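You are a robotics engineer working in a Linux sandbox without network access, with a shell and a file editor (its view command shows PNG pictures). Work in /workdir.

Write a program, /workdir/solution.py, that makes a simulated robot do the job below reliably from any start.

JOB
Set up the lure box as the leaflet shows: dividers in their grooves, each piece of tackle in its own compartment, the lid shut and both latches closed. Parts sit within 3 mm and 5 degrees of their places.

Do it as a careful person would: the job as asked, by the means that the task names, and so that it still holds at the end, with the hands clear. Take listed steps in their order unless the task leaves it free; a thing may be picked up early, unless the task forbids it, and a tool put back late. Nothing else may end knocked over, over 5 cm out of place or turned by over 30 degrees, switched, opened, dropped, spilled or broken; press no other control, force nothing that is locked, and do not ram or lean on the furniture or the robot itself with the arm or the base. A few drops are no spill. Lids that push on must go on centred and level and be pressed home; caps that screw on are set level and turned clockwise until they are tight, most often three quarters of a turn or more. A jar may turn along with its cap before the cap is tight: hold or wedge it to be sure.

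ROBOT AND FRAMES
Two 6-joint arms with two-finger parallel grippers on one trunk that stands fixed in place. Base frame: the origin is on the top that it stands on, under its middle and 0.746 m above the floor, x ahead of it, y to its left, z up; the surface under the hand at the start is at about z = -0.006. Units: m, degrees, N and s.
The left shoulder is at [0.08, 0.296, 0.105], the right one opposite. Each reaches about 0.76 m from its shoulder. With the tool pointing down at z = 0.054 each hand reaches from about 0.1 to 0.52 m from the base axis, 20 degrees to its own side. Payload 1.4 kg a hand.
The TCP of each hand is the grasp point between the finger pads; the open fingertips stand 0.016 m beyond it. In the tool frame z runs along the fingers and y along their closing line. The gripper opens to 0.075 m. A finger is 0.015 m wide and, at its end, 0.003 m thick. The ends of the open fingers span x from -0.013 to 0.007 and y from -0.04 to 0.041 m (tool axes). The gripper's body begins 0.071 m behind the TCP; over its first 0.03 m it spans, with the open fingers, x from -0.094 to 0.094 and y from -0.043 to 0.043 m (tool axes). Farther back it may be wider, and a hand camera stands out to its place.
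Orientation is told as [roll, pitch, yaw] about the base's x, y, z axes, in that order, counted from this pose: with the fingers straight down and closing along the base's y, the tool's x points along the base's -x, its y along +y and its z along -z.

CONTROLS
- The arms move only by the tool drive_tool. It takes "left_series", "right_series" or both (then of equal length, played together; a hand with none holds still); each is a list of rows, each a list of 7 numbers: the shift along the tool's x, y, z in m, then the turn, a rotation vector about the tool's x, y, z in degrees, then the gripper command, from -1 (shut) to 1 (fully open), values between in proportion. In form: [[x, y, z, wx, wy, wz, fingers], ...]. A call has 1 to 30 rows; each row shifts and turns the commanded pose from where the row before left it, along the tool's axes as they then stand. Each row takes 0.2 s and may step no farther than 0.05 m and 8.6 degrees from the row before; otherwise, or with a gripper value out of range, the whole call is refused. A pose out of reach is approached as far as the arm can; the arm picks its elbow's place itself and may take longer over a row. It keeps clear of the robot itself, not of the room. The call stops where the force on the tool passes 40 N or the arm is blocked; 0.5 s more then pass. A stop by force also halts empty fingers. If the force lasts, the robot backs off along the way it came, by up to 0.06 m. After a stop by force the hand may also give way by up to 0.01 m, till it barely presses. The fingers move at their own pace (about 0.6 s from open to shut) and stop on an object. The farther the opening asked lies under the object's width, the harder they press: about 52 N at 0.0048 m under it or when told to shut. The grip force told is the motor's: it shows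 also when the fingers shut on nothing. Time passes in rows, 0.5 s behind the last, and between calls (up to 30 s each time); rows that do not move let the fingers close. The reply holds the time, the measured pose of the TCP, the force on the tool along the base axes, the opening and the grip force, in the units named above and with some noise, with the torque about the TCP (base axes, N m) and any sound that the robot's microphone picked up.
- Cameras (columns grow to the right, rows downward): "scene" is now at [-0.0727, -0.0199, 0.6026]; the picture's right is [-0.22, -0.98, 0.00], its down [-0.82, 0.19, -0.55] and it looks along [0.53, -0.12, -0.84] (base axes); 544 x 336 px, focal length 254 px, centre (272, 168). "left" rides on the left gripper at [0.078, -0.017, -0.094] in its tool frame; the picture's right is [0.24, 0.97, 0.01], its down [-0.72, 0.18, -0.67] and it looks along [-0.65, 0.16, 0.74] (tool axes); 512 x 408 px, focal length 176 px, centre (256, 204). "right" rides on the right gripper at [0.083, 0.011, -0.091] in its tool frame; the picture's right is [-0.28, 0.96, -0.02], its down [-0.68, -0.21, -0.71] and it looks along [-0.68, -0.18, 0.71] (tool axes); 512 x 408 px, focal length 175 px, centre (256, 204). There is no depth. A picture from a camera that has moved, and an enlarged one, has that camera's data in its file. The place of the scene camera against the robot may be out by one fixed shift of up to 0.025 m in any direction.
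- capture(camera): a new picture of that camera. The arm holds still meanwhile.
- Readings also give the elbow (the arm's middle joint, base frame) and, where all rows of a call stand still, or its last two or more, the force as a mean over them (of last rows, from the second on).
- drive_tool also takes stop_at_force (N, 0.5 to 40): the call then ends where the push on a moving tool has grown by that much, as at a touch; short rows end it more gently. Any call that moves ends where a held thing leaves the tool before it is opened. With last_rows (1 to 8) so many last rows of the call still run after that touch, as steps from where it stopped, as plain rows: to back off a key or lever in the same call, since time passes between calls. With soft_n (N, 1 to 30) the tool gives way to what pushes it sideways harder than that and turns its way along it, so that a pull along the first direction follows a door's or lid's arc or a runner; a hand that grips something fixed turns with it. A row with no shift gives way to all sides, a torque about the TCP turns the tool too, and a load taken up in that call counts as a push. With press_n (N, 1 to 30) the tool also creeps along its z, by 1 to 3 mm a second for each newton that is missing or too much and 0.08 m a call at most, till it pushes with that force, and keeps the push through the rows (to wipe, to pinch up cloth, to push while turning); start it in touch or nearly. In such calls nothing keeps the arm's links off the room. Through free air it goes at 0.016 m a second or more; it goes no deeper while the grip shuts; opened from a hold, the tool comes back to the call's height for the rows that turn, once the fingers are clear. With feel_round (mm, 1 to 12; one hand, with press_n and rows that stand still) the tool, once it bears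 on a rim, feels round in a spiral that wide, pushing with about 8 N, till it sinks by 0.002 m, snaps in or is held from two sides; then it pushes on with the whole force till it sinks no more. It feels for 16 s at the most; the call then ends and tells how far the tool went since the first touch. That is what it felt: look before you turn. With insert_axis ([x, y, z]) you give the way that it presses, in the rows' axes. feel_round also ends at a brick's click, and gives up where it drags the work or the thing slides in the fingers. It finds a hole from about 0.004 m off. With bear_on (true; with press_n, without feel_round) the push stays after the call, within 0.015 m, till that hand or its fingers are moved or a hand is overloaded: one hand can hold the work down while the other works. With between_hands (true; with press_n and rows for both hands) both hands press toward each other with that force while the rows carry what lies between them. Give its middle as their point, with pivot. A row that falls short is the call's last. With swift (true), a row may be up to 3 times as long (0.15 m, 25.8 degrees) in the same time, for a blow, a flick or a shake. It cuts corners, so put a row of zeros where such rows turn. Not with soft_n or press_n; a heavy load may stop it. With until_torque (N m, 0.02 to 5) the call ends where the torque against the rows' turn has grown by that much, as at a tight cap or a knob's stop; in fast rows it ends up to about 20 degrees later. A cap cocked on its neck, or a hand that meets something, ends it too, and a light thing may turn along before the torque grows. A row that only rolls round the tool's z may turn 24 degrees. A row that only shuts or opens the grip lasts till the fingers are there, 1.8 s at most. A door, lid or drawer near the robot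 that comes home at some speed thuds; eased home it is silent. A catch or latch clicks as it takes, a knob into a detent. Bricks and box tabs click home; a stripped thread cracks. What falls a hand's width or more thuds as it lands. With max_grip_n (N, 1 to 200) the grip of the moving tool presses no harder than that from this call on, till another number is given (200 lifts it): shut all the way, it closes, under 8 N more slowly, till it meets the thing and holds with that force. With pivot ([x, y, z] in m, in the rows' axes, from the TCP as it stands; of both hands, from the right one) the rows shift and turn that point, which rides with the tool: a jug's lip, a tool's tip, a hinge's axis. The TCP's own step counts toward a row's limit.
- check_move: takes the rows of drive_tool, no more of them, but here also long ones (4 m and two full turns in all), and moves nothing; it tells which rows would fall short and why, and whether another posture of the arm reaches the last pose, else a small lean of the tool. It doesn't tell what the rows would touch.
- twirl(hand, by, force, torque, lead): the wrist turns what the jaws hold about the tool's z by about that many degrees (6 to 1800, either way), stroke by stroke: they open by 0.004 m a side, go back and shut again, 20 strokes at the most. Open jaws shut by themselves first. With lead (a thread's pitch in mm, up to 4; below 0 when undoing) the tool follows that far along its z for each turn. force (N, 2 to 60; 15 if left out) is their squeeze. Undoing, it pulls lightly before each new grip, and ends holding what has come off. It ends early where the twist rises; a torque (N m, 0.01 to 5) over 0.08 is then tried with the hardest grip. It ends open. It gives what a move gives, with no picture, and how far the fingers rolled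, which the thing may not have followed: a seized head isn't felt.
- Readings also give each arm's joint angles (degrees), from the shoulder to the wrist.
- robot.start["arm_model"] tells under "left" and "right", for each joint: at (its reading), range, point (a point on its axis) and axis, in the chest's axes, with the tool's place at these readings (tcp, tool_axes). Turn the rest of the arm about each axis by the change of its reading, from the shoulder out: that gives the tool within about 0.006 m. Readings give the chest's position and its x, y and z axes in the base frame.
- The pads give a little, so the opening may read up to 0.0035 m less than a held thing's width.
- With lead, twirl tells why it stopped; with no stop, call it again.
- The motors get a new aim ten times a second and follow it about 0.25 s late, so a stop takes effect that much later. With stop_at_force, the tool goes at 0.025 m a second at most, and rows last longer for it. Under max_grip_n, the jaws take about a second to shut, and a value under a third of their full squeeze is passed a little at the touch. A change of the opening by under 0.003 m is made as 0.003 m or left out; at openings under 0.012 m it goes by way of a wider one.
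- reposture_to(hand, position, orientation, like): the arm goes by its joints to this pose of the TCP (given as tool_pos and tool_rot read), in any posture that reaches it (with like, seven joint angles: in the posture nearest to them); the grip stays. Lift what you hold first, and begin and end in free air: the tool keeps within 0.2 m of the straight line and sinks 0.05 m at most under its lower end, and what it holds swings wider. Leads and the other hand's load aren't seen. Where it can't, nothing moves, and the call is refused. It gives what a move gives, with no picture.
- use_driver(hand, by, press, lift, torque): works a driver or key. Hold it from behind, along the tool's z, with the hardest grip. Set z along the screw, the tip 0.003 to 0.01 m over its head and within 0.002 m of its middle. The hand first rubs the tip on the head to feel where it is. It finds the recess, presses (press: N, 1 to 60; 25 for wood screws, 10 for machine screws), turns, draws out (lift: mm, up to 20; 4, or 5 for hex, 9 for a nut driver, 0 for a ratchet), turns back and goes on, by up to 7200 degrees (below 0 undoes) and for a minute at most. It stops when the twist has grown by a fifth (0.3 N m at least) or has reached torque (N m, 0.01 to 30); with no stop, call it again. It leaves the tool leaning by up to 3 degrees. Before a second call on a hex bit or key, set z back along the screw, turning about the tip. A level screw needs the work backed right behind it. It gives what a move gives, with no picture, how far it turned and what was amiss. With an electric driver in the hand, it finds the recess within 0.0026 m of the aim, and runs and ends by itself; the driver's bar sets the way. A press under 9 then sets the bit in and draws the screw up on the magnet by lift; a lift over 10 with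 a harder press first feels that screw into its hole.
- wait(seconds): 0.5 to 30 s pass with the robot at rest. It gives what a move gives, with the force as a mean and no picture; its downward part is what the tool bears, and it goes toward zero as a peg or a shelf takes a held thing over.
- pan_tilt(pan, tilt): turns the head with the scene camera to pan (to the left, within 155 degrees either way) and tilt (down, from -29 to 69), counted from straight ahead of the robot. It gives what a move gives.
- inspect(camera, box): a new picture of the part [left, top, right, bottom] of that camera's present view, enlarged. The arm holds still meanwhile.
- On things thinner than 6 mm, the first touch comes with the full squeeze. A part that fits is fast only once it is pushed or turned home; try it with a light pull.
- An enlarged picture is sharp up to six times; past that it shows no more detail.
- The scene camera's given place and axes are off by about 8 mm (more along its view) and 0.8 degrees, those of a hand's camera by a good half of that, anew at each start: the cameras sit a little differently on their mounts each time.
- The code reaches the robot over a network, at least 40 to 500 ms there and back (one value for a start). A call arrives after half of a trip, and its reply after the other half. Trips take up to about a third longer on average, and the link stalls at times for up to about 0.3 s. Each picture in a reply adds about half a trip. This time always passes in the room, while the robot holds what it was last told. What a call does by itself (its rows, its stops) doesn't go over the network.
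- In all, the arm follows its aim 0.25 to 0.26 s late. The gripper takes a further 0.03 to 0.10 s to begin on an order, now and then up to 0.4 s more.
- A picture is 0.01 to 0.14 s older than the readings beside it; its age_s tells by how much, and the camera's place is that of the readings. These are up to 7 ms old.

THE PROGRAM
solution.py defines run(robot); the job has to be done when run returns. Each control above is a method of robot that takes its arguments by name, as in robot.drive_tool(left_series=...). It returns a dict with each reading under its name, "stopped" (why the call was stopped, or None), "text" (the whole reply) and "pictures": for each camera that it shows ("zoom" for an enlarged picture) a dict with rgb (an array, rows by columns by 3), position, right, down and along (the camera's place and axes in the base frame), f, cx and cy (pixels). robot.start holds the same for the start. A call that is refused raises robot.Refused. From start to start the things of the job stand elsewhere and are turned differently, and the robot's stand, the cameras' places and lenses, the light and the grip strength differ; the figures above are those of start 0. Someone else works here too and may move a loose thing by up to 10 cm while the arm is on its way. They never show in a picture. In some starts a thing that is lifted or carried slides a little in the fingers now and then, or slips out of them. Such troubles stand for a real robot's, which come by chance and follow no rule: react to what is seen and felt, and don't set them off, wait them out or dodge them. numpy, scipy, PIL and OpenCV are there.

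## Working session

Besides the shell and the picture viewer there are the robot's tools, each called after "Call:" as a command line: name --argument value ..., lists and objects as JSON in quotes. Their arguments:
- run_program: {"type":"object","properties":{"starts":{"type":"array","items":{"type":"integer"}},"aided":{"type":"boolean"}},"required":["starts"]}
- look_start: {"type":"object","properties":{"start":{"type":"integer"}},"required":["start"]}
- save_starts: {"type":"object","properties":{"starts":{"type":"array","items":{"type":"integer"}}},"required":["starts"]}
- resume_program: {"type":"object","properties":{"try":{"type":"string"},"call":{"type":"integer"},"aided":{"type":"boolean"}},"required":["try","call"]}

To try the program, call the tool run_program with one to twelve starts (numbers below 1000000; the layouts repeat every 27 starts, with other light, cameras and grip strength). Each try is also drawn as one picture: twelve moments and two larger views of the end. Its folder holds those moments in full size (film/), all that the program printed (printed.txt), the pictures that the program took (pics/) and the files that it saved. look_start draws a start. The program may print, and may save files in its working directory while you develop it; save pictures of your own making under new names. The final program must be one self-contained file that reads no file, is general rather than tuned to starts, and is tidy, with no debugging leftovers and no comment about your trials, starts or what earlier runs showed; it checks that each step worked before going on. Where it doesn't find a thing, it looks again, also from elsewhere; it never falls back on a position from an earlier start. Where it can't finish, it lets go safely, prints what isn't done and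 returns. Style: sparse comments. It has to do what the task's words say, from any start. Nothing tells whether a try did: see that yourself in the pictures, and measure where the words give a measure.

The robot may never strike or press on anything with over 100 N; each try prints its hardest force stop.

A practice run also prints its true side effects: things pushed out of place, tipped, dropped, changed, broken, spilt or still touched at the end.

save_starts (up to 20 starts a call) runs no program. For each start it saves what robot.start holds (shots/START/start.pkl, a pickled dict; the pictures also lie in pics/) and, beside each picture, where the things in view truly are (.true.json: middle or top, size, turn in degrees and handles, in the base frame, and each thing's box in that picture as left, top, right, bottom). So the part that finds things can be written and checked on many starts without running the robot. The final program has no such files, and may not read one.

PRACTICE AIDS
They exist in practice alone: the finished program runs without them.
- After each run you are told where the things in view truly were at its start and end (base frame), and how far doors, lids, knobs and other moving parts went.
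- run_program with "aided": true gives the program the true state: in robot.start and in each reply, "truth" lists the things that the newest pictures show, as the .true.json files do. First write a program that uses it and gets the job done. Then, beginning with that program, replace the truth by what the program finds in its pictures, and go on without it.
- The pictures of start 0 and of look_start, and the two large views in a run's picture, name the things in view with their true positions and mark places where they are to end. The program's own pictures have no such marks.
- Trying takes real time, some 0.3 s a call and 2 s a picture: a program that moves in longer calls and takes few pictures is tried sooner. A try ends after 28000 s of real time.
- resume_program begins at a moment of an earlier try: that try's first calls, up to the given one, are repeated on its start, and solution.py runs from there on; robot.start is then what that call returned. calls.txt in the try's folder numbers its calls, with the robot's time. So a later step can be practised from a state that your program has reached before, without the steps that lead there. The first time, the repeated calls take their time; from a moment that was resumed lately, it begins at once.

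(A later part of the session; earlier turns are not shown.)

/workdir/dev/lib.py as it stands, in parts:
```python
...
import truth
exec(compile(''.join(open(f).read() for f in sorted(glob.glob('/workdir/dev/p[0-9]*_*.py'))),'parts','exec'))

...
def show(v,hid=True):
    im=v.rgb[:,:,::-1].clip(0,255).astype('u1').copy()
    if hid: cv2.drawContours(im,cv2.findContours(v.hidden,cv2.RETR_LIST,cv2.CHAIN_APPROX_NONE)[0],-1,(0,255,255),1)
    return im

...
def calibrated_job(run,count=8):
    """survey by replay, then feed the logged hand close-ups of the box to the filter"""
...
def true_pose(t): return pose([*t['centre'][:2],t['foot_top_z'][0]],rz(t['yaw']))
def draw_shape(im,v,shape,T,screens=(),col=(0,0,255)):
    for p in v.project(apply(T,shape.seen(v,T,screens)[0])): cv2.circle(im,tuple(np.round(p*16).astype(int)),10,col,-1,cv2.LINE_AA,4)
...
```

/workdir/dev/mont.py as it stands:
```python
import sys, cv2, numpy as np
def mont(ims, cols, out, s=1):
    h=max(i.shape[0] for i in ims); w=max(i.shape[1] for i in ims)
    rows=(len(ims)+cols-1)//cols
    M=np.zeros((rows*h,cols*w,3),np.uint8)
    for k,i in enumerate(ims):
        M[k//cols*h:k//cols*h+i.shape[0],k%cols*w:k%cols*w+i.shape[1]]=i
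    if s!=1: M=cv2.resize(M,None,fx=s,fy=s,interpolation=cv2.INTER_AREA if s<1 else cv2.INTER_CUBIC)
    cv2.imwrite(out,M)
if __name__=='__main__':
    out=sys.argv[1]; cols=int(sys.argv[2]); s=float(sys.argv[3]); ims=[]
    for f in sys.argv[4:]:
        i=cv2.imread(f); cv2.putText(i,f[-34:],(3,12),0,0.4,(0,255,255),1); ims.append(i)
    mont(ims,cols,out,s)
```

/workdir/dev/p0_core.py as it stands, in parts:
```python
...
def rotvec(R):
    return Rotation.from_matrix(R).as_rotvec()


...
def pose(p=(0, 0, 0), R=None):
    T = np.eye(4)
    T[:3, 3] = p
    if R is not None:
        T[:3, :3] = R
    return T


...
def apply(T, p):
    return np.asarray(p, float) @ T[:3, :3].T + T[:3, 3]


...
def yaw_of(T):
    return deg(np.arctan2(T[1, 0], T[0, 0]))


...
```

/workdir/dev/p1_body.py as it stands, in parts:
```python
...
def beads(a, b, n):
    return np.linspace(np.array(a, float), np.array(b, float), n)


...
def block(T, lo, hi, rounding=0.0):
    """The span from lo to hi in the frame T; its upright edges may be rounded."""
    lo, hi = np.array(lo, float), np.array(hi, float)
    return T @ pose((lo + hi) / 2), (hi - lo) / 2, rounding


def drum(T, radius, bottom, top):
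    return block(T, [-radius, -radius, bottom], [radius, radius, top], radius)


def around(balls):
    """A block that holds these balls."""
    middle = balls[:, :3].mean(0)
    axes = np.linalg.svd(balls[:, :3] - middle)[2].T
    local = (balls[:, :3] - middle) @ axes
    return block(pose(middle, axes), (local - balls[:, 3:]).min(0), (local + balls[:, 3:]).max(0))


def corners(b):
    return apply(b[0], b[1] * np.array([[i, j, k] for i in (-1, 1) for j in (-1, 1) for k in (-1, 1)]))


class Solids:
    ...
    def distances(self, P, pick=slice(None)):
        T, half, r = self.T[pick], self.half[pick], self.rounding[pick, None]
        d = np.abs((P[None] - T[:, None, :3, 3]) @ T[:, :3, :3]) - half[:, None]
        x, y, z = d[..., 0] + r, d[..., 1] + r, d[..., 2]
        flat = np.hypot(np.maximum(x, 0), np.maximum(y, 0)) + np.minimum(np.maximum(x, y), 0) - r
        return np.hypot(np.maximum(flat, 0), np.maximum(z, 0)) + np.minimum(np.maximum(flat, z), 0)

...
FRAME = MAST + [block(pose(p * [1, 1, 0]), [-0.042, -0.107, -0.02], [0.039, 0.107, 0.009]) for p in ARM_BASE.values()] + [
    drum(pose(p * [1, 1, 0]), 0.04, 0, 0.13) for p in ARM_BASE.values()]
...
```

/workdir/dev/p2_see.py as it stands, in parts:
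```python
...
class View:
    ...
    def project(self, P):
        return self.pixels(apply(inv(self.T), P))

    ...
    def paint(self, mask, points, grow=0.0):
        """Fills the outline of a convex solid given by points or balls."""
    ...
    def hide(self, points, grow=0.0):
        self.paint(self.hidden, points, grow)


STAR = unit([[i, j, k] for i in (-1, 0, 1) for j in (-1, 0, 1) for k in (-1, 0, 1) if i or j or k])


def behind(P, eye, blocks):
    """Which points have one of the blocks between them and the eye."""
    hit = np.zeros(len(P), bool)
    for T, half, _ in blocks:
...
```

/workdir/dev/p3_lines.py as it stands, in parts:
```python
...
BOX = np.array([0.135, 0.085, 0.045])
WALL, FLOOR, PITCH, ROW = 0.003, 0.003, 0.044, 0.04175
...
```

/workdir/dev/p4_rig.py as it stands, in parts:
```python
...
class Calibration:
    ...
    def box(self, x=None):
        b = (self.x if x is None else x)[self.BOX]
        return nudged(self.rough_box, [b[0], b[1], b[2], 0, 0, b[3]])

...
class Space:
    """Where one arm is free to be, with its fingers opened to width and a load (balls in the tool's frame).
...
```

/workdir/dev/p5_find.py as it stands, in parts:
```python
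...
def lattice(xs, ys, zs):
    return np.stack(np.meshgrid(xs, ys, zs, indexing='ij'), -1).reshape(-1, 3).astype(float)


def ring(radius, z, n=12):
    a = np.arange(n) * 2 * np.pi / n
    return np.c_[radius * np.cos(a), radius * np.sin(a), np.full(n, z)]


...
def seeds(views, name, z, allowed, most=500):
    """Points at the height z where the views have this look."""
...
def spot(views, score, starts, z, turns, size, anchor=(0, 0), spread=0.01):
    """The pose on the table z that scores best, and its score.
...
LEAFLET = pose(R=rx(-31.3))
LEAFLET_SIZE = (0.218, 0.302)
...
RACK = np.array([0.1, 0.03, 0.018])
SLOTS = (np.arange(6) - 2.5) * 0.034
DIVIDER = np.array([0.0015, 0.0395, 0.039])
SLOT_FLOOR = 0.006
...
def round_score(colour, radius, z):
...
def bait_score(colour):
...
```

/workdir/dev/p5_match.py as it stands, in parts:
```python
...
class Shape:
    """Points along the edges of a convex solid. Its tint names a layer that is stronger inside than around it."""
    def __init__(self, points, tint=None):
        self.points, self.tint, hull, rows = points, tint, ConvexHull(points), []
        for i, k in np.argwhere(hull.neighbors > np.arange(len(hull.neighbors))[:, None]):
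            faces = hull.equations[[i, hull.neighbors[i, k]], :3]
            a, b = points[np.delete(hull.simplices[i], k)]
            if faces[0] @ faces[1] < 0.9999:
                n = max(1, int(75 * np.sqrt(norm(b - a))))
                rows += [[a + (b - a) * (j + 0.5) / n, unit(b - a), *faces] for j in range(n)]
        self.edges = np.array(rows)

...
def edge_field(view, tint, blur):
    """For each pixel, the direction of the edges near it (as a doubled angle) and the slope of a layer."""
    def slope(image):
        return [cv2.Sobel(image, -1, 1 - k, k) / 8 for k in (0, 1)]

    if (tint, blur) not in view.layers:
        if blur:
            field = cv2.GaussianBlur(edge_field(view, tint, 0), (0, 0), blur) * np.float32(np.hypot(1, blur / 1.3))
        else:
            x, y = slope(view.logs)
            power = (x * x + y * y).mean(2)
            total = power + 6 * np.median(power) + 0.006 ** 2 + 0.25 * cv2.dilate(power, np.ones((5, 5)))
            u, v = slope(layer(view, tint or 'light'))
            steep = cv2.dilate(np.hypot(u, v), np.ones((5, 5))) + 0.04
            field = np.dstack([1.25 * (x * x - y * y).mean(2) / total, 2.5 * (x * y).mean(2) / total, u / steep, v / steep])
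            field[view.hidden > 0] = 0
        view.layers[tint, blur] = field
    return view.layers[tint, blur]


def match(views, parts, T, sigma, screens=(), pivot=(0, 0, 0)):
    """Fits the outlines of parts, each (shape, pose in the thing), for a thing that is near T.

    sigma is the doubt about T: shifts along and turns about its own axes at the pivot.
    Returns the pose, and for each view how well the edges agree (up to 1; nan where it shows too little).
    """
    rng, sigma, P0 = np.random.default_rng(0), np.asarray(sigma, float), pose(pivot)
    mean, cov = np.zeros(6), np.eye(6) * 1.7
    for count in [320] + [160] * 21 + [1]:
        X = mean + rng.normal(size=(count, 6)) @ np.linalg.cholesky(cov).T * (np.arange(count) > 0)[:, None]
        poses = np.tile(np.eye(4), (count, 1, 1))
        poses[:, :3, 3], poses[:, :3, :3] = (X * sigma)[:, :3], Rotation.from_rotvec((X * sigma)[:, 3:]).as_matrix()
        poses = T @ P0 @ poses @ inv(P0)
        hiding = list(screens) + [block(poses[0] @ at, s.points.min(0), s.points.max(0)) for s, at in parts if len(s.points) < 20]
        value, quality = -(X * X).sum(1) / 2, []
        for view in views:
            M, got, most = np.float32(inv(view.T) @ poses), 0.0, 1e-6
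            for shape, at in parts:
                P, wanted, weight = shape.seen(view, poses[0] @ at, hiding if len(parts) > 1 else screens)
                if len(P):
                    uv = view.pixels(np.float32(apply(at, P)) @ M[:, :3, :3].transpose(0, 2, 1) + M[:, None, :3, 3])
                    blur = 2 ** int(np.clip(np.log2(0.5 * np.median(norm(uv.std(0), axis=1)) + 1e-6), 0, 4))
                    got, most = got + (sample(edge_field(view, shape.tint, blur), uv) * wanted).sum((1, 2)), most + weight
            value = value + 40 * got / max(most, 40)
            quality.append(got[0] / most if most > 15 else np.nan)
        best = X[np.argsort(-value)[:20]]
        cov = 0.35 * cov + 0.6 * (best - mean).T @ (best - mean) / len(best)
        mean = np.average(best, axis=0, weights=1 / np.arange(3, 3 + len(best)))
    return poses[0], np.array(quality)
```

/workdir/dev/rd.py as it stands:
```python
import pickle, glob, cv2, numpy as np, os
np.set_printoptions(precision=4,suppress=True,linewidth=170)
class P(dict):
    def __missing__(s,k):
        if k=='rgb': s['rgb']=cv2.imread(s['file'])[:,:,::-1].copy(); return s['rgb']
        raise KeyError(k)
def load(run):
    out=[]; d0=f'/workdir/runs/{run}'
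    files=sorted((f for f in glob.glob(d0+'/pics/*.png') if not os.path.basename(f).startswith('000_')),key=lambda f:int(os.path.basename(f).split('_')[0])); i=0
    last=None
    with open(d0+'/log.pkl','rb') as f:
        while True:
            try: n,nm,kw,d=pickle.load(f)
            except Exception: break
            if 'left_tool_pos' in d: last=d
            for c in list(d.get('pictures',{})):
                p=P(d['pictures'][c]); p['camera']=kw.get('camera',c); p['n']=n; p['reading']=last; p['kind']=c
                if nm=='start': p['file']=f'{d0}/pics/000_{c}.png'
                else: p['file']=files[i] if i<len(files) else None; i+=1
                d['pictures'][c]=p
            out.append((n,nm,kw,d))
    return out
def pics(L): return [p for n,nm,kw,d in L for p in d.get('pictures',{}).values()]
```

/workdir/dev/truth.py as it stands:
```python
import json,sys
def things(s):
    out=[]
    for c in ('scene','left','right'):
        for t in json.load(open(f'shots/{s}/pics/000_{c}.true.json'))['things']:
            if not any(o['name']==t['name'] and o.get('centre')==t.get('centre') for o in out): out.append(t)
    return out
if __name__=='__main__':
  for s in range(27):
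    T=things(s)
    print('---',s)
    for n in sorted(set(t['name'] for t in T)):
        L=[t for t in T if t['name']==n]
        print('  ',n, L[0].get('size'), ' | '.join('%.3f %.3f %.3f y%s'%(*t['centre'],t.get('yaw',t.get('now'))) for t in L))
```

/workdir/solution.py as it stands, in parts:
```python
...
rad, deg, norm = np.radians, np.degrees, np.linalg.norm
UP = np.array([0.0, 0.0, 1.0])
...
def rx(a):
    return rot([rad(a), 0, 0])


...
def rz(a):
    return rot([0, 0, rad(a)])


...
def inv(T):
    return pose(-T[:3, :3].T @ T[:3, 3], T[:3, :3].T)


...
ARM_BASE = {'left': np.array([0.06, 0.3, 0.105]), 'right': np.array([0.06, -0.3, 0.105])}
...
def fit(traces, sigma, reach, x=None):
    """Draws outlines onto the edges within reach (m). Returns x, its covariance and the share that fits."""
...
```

```bash
cd /workdir
cat > dev/p6_scene.py <<'E'


# ---------------------------------------------------------------- the things of the job

LID, LID_OPEN, LATCH_OPEN, LATCHES = 0.172, 130.0, 70.0, (-0.075, 0.075)
GROOVES = [(k * PITCH, -ROW) for k in (-2, -1, 0, 1)] + [(k * PITCH, ROW) for k in (-1, 1)]
RACK_SHAPE = Shape(corners(block(pose(), RACK * [-1, -1, 0], RACK)))


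def lid_frame(B, angle):
    return B @ pose([0, 0.087, BOX[2]], rx(-angle))


def latch_frame(B, x, angle):
    return B @ pose([x, -0.088, 0.022], rx(angle))


def disc(radius, bottom, top, tint=None):
    return Shape(np.vstack([ring(radius, bottom, 40), ring(radius, top, 40)]), tint)


class Part:
    """A thing that goes into the box: T is its pose on the table, seat its pose in the box, place the seat it is to have.

    It is gripped at the height grip with the force squeeze; where it is alike, it may be let go in any of its yaws.
    """

    T, seat, place, done = None, None, None, False
    squeeze, slack, leans, alike = 15, 0.014, (0,), True


class Divider(Part):
    name, width, grip, squeeze, yaws = 'divider', 0.003, 0.028, 200, (90, 270)
    points = np.vstack([lattice([-0.0015, 0.0015], [-0.0395, 0.0395], [0.004, 0.035]),
                        lattice([-0.0006, 0.0006], [-0.0375, 0.0375], [0, 0.039])])
    shapes, faint_shape = [Shape(points, 'light')], Shape(points)
    balls = np.c_[lattice([0], np.linspace(-0.036, 0.036, 7), [0.003, 0.02, 0.036]), np.full(21, 0.003)]

    def __init__(self, slot):
        self.slot = pose([slot, 0, SLOT_FLOOR])

    def solid(self, T):
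        return block(T, DIVIDER * [-1, -1, 0], DIVIDER)


class Round(Part):
    yaws, turns, anchor = range(0, 360, 15), 1, (0, 0)

    def __init__(self, name, colour, x, radius, level):
        self.name, self.mark, self.level, self.place = name, colour, level, pose([x, -ROW, FLOOR])
        self.balls = np.vstack([np.c_[ring(self.width / 2 - 0.008, z, 8), np.full(8, 0.008)] for z in (0.008, self.height - 0.008)])
        self.score = round_score(colour, radius, level)

    def solid(self, T):
        return drum(T, self.width / 2, 0, self.height)


class Bobber(Round):
    width, height, grip, leans = 0.031, 0.034, 0.015, (0, -20, 20)

    def __init__(self, colour, x):
        super().__init__(colour + ' bobber', colour, x, 0.015, 0.015)
        self.shapes = [Shape(np.vstack([ring(0.0155 * np.cos(a), 0.015 + 0.0155 * np.sin(a), 32)
                                        for a in rad(np.arange(-75, 90, 10))]), colour)]


class Tub(Round):
    width, height, grip = 0.032, 0.028, 0.021

    def __init__(self, name, colour, x):
        super().__init__(name + ' tub', colour, x, 0.016, 0.025)
        self.shapes = [disc(0.016, 0.0205, 0.0277, colour)]


class Spool(Round):
    width, height, grip = 0.056, 0.018, 0.011

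    def __init__(self, x):
        super().__init__('leader spool', 'pink', x, 0.0215, 0.018)
        self.shapes = [disc(0.0215, 0.0179, 0.018, 'pink'), disc(0.028, 0.016, 0.018)]


class Bait(Part):
    width, height, grip, level, yaws, turns, alike, leans = 0.019, 0.018, 0.009, 0.01, (0, 180), 16, False, (0, -15, 15)
    profile = np.array([[-31, -29, -25, -18, -10, -3, 5, 13, 21, 28, 31], [1.5, 4, 6.5, 8.5, 9.4, 9.5, 9, 7.8, 5.8, 3.3, 1.2],
                        [1.5, 4, 6.2, 8.1, 8.9, 9, 8.5, 7.4, 5.5, 3.1, 1.2]]).T / 1000
    points = np.vstack([np.c_[np.full(16, x), ring(1, 0, 16)[:, :2] * [wide, high] + [0, 0.009]] for x, wide, high in profile])
    balls = beads([-0.028, 0, 0.009, 0.009], [0.026, 0, 0.009, 0.009], 5)

    def __init__(self, colour, x):
        self.name, self.place, self.score = colour + ' crankbait', pose([x + 0.0022, ROW + 0.0005, FLOOR]), bait_score(colour)
        if colour == 'white':
            self.mark, self.anchor, self.shapes = 'red', (-0.024, 0), [Shape(self.points), Shape(self.points[:64], 'red')]
        else:
            self.mark, self.anchor, self.shapes = colour, (0, 0), [Shape(self.points, colour)]

    def solid(self, T):
        return block(T, [-0.037, -0.013, 0], [0.035, 0.01, self.height], 0.008)


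def tackle_list():
    """The tackle in the leaflet's order."""
    return [Bobber('red', -0.1105), Tub('split shot', 'blue', -0.066), Bobber('yellow', -0.022), Tub('swivel', 'purple', 0.022),
            Spool(0.0885), Bait('orange', -2 * PITCH), Bait('blue', 0), Bait('white', 2 * PITCH)]


class Scene:
    """Where everything is."""

    def __init__(self, rig):
        self.rig, self.tackle, self.dividers = rig, tackle_list(), [Divider(x) for x in SLOTS]
        self.lid, self.latches, self.rack, self.furniture = LID_OPEN, {x: LATCH_OPEN for x in LATCHES}, None, []

    @property
    def B(self):
        return self.rig.known.box()

    @property
    def z(self):
        return self.B[2, 3]

    @property
    def racked(self):
        return [d for d in self.dividers if d.slot is not None]

    def where(self, thing):
        return thing.T if thing.seat is None else self.B @ thing.seat

    def blocks(self, skip=()):
        B, (x, y, z) = self.B, BOX
        out = self.furniture + [block(B, [-x, c - WALL / 2, 0], [x, c + WALL / 2, z]) for c in (WALL / 2 - y, 0, y - WALL / 2)]
        out += [block(B, [c - WALL / 2, -y, 0], [c + WALL / 2, y, z]) for c in (WALL / 2 - x, x - WALL / 2)]
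        if 'ribs' not in skip:
            out += [block(B, [k * PITCH - 0.0036, a, 0], [k * PITCH + 0.0036, b, 0.043]) for k in range(-2, 3)
                    for a, b in ((-y, -0.079), (-0.0045, 0.0045), (0.079, y))]
        if 'lid' not in skip:
            out += [block(lid_frame(B, self.lid), [-a, -b, -0.001], [a, 0, 0.005]) for a, b in ((x, LID), (0.03, 0.184))]
        out += [block(latch_frame(B, c, angle), [-0.018, -0.008, -0.003], [0.018, 0.007, 0.031])
                for c, angle in self.latches.items() if c not in skip]
        if self.rack is not None and 'rack' not in skip:
            out.append(block(self.rack, RACK * [-1, -1, 0], RACK))
        return out + [t.solid(self.where(t)) for t in self.dividers + self.tackle if t not in skip and self.where(t) is not None]

    def space(self, arm, width, load=None, skip=(), dip=0.0, alone=False):
        others = [] if alone else [around(part) for a in self.rig.arms.values() if a is not arm for part in a.parts()]
        return Space(arm, self.blocks(skip) + others, self.z, width, load, dip)

    def open_to(self, P, margin=0.0):
        return Solids(self.furniture + FRAME).distances(P).min(0) > margin

    def mask(self, view, also=()):
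        """The view with the box, the furniture and these solids hidden."""
        latches = [block(latch_frame(self.B, x, a), [-0.02, -0.009, -0.004], [0.02, 0.008, 0.033]) for x, a in self.latches.items()]
        return view.without(self.furniture + latches + [block(self.B, BOX * [-1, -1, 0], BOX)] + list(also))

    def screens(self, views, T, skip):
        """The solids that may stand between the cameras and a thing at T."""
        blocks = self.blocks(['lid', 'ribs', *skip])
        sight = np.vstack([np.linspace(T[:3, 3], view.T[:3, 3], 20) for view in views])
        return list(itertools.compress(blocks, Solids(blocks).distances(sight).min(1) < 0.06))

    def find_box(self, views):
        starts = seeds(views, 'green', self.z + 0.025, lambda P: norm(P[:, :2] - [0.25, 0], axis=1) < 0.9, 150)
        T, score = spot(views, box_score, starts, self.z, 16, 0.13, spread=0.02)
        return T if score > 0.75 else None

    def find_furniture(self, views):
        def near(P):
            return norm(P - self.B[:3, 3], axis=1) < 0.75

        self.furniture = []
        wall, score = spot(views, wall_score, seeds(views, 'olive', self.z, near, 200), self.z, 24, 0.5, spread=0.03)
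        if score > 0.1 and (apply(inv(wall), [self.B[:3, 3], *ARM_BASE.values()])[:, 1] < -0.05).all():
            self.furniture.append(block(wall, [-2, 0, 0], [2, 1, 2]))
        starts = seeds(views, 'busy', self.z + 0.044, lambda P: near(P) & self.open_to(P), 900)
        leaflet, score = spot(views, leaflet_score, starts, self.z, 18, 0.2, (-0.106, 0.026), 0.015)
        if score > 0.55:
            wide, high = LEAFLET_SIZE
            self.furniture += [block(leaflet @ LEAFLET, [-wide - 0.005, -0.003, 0], [wide + 0.005, 0.01, high + 0.005]),
                               block(leaflet, [-wide, 0.09, 0], [wide, 0.2, 0.15])]
        return score > 0.55

    def set_rack(self, T):
        self.rack = T
        for d in self.racked:
            d.T = T @ d.slot

    def find_rack(self, views, centre, reach):
        """Looks for the block with the dividers. Returns whether it was found."""
        views = [self.mask(view) for view in views]
        starts = seeds(views, 'slats', self.z + 0.03, lambda P: norm(P - centre, axis=1) < reach, 600)
        T, _ = spot(views, rack_score, starts, self.z, 12, 0.1, spread=0.015)
        if T is None:
            return False
        starts = apply(T, lattice(np.linspace(-0.03, 0.03, 21), [-0.01, 0, 0.01], [0]))
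        T, _ = spot(views, slots_score, starts, self.z, 60, 0.08, spread=0.003)
        if self.rack is not None and T[:3, 0] @ self.rack[:3, 0] < 0:
            T = T @ pose(R=rz(180))
        return self.sight_rack(views, [T @ pose([k * (SLOTS[1] - SLOTS[0]), 0, 0]) for k in (0, -1, 1)], 0.006)

    def sight_rack(self, views, guesses, doubt):
        parts = [(RACK_SHAPE, pose())] + [(d.faint_shape, d.slot) for d in self.racked]
        T, quality = max((match(views, parts, T, [doubt, doubt, 0, 0, 0, 5 * doubt]) for T in guesses), key=lambda fit: fit[1])
        log('rack', T[:3, 3], yaw_of(T), quality)
        if quality < 0.2:
            return False
        self.set_rack(T)
        for d in self.racked * 2:
            self.sight_divider(d, views, 0.001, [0, -0.016, 0.016])
        return True

    def sight_divider(self, d, views, doubt, shifts=(0,)):
        """Measures how a divider stands in its slot."""
        screens, sigma = self.screens(views, d.T, [d]), [doubt, 0.006, 0, 0, 0.03, 8 * doubt]
        T, quality = max((match(views, [(d.faint_shape, pose())], d.T @ pose([0, y, 0]), sigma, screens, d.grip * UP) for y in shifts),
                         key=lambda fit: fit[1])
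        log('  divider', local(d.T, T), quality)
        if quality > 0.25:
            d.T = pose(apply(T, d.grip * UP) - d.grip * UP, rz(yaw_of(T)))
            d.slot = inv(self.rack) @ d.T
        return quality > 0.25

    def find_tackle(self, thing, views, centre, reach):
        """Looks for one piece of tackle on the table. Returns whether it was found."""
        others = [t.solid(t.T) for t in self.tackle if t is not thing and t.T is not None and t.mark == thing.mark]
        views = [self.mask(view, others) for view in views]
        starts = seeds(views, thing.mark, self.z + thing.level, lambda P: norm(P - centre, axis=1) < reach)
        T, score = spot(views, thing.score, starts, self.z, thing.turns, 0.03, thing.anchor, 0.004)
        if score < 0.55:
            return False
        guesses = [T] if thing.alike else [T, T @ pose(R=rz(180))]
        T, quality = max((self.outline(thing, views, T, [0.003, 0.003, 0, 0, 0, 0.12 * (not thing.alike)]) for T in guesses),
                         key=lambda fit: fit[1])
        log('found', thing.name, T[:3, 3], yaw_of(T), score, quality)
        if quality > 0.2:
            thing.T = T
        return quality > 0.2

    def outline(self, thing, views, T, sigma):
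        return match(views, [(shape, pose()) for shape in thing.shapes], T, sigma, self.screens(views, T, [thing]), thing.grip * UP)
E
python3 - <<'E'
p='/workdir/dev/p2_see.py'; s=open(p).read()
s=s.replace('''        self.paint(self.hidden, points, grow)
''','''        self.paint(self.hidden, points, grow)

    def without(self, solids):
        view = copy.copy(self)
        view.hidden = self.hidden.copy()
        for solid in solids:
            view.hide(corners(solid))
        return view
'''); open(p,'w').write(s)
p='/workdir/dev/p5_match.py'; s=open(p).read()
s=s.replace("            field[view.hidden > 0] = 0\n","").replace("            quality.append(got[0] / most if most > 15 else np.nan)\n","            quality += [got[0] / most] if most > 15 else []\n")
s=s.replace("return poses[0], np.array(quality)","return poses[0], np.mean(quality or [0.0])").replace("Returns the pose, and for each view how well the edges agree (up to 1; nan where it shows too little).","Returns the pose and how well the edges agree (up to 1).")
s=s.replace("n = max(1, int(75 * np.sqrt(norm(b - a))))","n = max(1, int((75 if len(points) < 20 else 35) * np.sqrt(norm(b - a))))")
open(p,'w').write(s)
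E
cat > dev/dbg.py <<'E'


MM = np.array([1e3] * 3 + [57.3] * 3)
LOG = []


def local(A, B):
    D = inv(A) @ B
    return (np.r_[D[:3, 3], rotvec(D[:3, :3])] * MM).round(1)


def log(*a):
    text = ' '.join('%.3f' % x if isinstance(x, (float, np.floating)) else np.array2string(x, precision=3, suppress_small=True, max_line_width=300) if isinstance(x, np.ndarray) else str(x) for x in a)
    if LOG:
        LOG[0](text)
E
python3 - <<'E'
p='/workdir/dev/lib.py'; s=open(p).read()
s=s.replace("sorted(glob.glob('/workdir/dev/p[0-9]*_*.py')))","sorted(glob.glob('/workdir/dev/p[0-9]*_*.py'))+['/workdir/dev/dbg.py'])")
open(p,'w').write(s)
E
cat > dev/g1.py <<'E'
import sys; sys.path.insert(0,'/workdir/dev')
from lib import *
import time
ims=[]
for n in (108,113,114,119):
    job=calibrated_job(f'023_start{n}'); sc=job.scene; v=job.overview; T=truth.things(n); LOG[:]=[print]; t0=time.time()
    im=show(v,False)
    for t in sc.tackle:
        if sc.find_tackle(t,[v],sc.B[:3,3],0.75):
            o=min(T,key=lambda o:norm(np.array(o['centre'][:2])-t.T[:2,3])); print('      ',local(true_pose(o),t.T)[[0,1,5]] if not t.alike else ((t.T[:2,3]-o['centre'][:2])*1e3).round(1))
            for s in t.shapes: draw_shape(im,v,s,t.T)
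            ims.append(cv2.getRectSubPix(im,(130,130),tuple(v.project(apply(t.T,[0,0,.015])))))
        else: ims.append(np.zeros((130,130,3),'u1'))
    print(time.time()-t0); LOG[:]=[lambda t:t.startswith('rack') and print(t)]; sc.find_rack([v],sc.B[:3,3],0.6); print(time.time()-t0)
    print([tuple(local(min([true_pose(t) for t in T if t['name']=='divider'],key=lambda A:norm(A[:2,3]-d.T[:2,3])),d.T)[:2].tolist()) for d in sc.dividers])
mont(ims,8,'/tmp/a.png',1.8)
E
python3 dev/g1.py | paste -s -d' \n' | cut -c1-200
```

```text
found red bobber [ 0.333 -0.442 -0.006] 0.000 1.000 0.622        [ 3.2 -0.9]
found split shot tub [ 0.531 -0.216 -0.006] 0.000 0.999 0.696        [0.1 1.3]
found yellow bobber [ 0.709 -0.243 -0.006] 0.000 0.980 0.608        [2.1 2. ]
found swivel tub [ 0.628 -0.257 -0.006] 0.000 0.988 0.646        [0.7 2.1]
found leader spool [ 0.227 -0.246 -0.006] 0.000 0.893 0.613        [ 1.3 -1.2]
found orange crankbait [ 0.17   0.065 -0.006] -1.875 1.000 0.607        [1.6 1.4 1.1]
found blue crankbait [ 0.095  0.095 -0.006] -144.521 0.992 0.536        [4.2 3.6 0.5]
found white crankbait [ 0.103 -0.046 -0.006] 0.620 0.945 0.600        [ 1.9 -0.4 -0.4]
2.1521682739257812 rack [ 0.54  -0.375 -0.006] 150.745 0.472
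3.8478686809539795 [(2.9, 2.8), (2.3, 2.8), (3.0, 2.7), (2.7, 2.2), (3.2, 2.0), (2.4, 1.4)]
found red bobber [ 0.719 -0.152 -0.006] 0.000 0.864 0.527        [ 2.2 -2.7]
found split shot tub [ 0.429 -0.044 -0.006] 0.000 0.979 0.742        [ 0.9 -3.3]
found yellow bobber [ 0.22  -0.202 -0.006] 0.000 0.965 0.732        [ 1.3 -3.6]
found swivel tub [ 0.118 -0.184 -0.006] 0.000 0.987 0.702        [ 0.7 -4.1]
found leader spool [ 0.371 -0.239 -0.006] 0.000 1.000 0.609        [ 0.8 -3.4]
found orange crankbait [ 0.01   0.128 -0.006] -81.627 0.971 0.633        [6.  2.9 0.4]
found blue crankbait [ 0.297 -0.131 -0.006] -15.959 1.000 0.498        [ 4.3 -0.8  0. ]
found white crankbait [ 0.103 -0.108 -0.006] 99.877 0.795 0.668        [-2.4  2.4  0.9]
1.8097918033599854 rack [ 0.528 -0.144 -0.006] -4.256 0.575
3.597099781036377 [(2.4, -2.7), (3.2, -3.6), (2.9, -2.9), (4.1, -3.3), (3.5, -3.1), (3.6, -2.7)]
found red bobber [ 0.547 -0.449 -0.003] 0.000 1.000 0.614        [109.7  11.5]
found split shot tub [ 0.271 -0.316 -0.003] 0.000 0.928 0.732        [ 3.  -3.4]
found yellow bobber [ 0.494 -0.287 -0.003] 0.000 1.000 0.735        [ 2.6 -3. ]
found swivel tub [ 0.586 -0.211 -0.003] 0.000 0.996 0.668        [ 2.3 -1.1]
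found leader spool [ 0.204 -0.243 -0.003] 0.000 1.000 0.602        [ 1.2 -3.6]
found orange crankbait [ 0.182 -0.016 -0.003] -123.229 0.982 0.635        [6.2 5.1 0.8]
found blue crankbait [ 0.114  0.074 -0.003] -48.307 0.950 0.519        [ 7.2 -0.3  0.7]
found white crankbait [ 0.156  0.166 -0.003] 133.265 0.881 0.607        [1.6 5.8 0.3]
1.6491615772247314 rack [ 0.378 -0.408 -0.003] -41.657 0.371
3.2712976932525635 [(5.8, -0.2), (4.4, -0.4), (6.0, -0.9), (6.6, -0.3), (5.6, -0.2), (5.9, 0.3)]
found yellow bobber [ 0.195 -0.082 -0.002] 0.000 1.000 0.801        [-0.3 -0.2]
found swivel tub [ 0.339 -0.47  -0.002] 0.000 0.933 0.659        [-0.  -0.2]
found leader spool [ 0.427 -0.428 -0.002] 0.000 0.975 0.607        [-0.4 -0.5]
found orange crankbait [ 0.387 -0.022 -0.002] 116.151 1.000 0.390        [3.8 1.3 4.2]
found blue crankbait [ 0.323 -0.001 -0.002] 100.417 0.970 0.479        [  2.7   4.2 176.4]
found white crankbait [ 0.28   0.072 -0.002] -115.665 0.844 0.532        [ 0.9  2.1 -0.7]
1.7025394439697266 rack [ 0.258 -0.453 -0.002] 46.830 0.504
3.6035099029541016 [(0.4, 0.4), (1.2, 1.3), (1.0, 0.8), (0.8, -0.2), (0.6, 0.1), (0.4, 0.5)]
```

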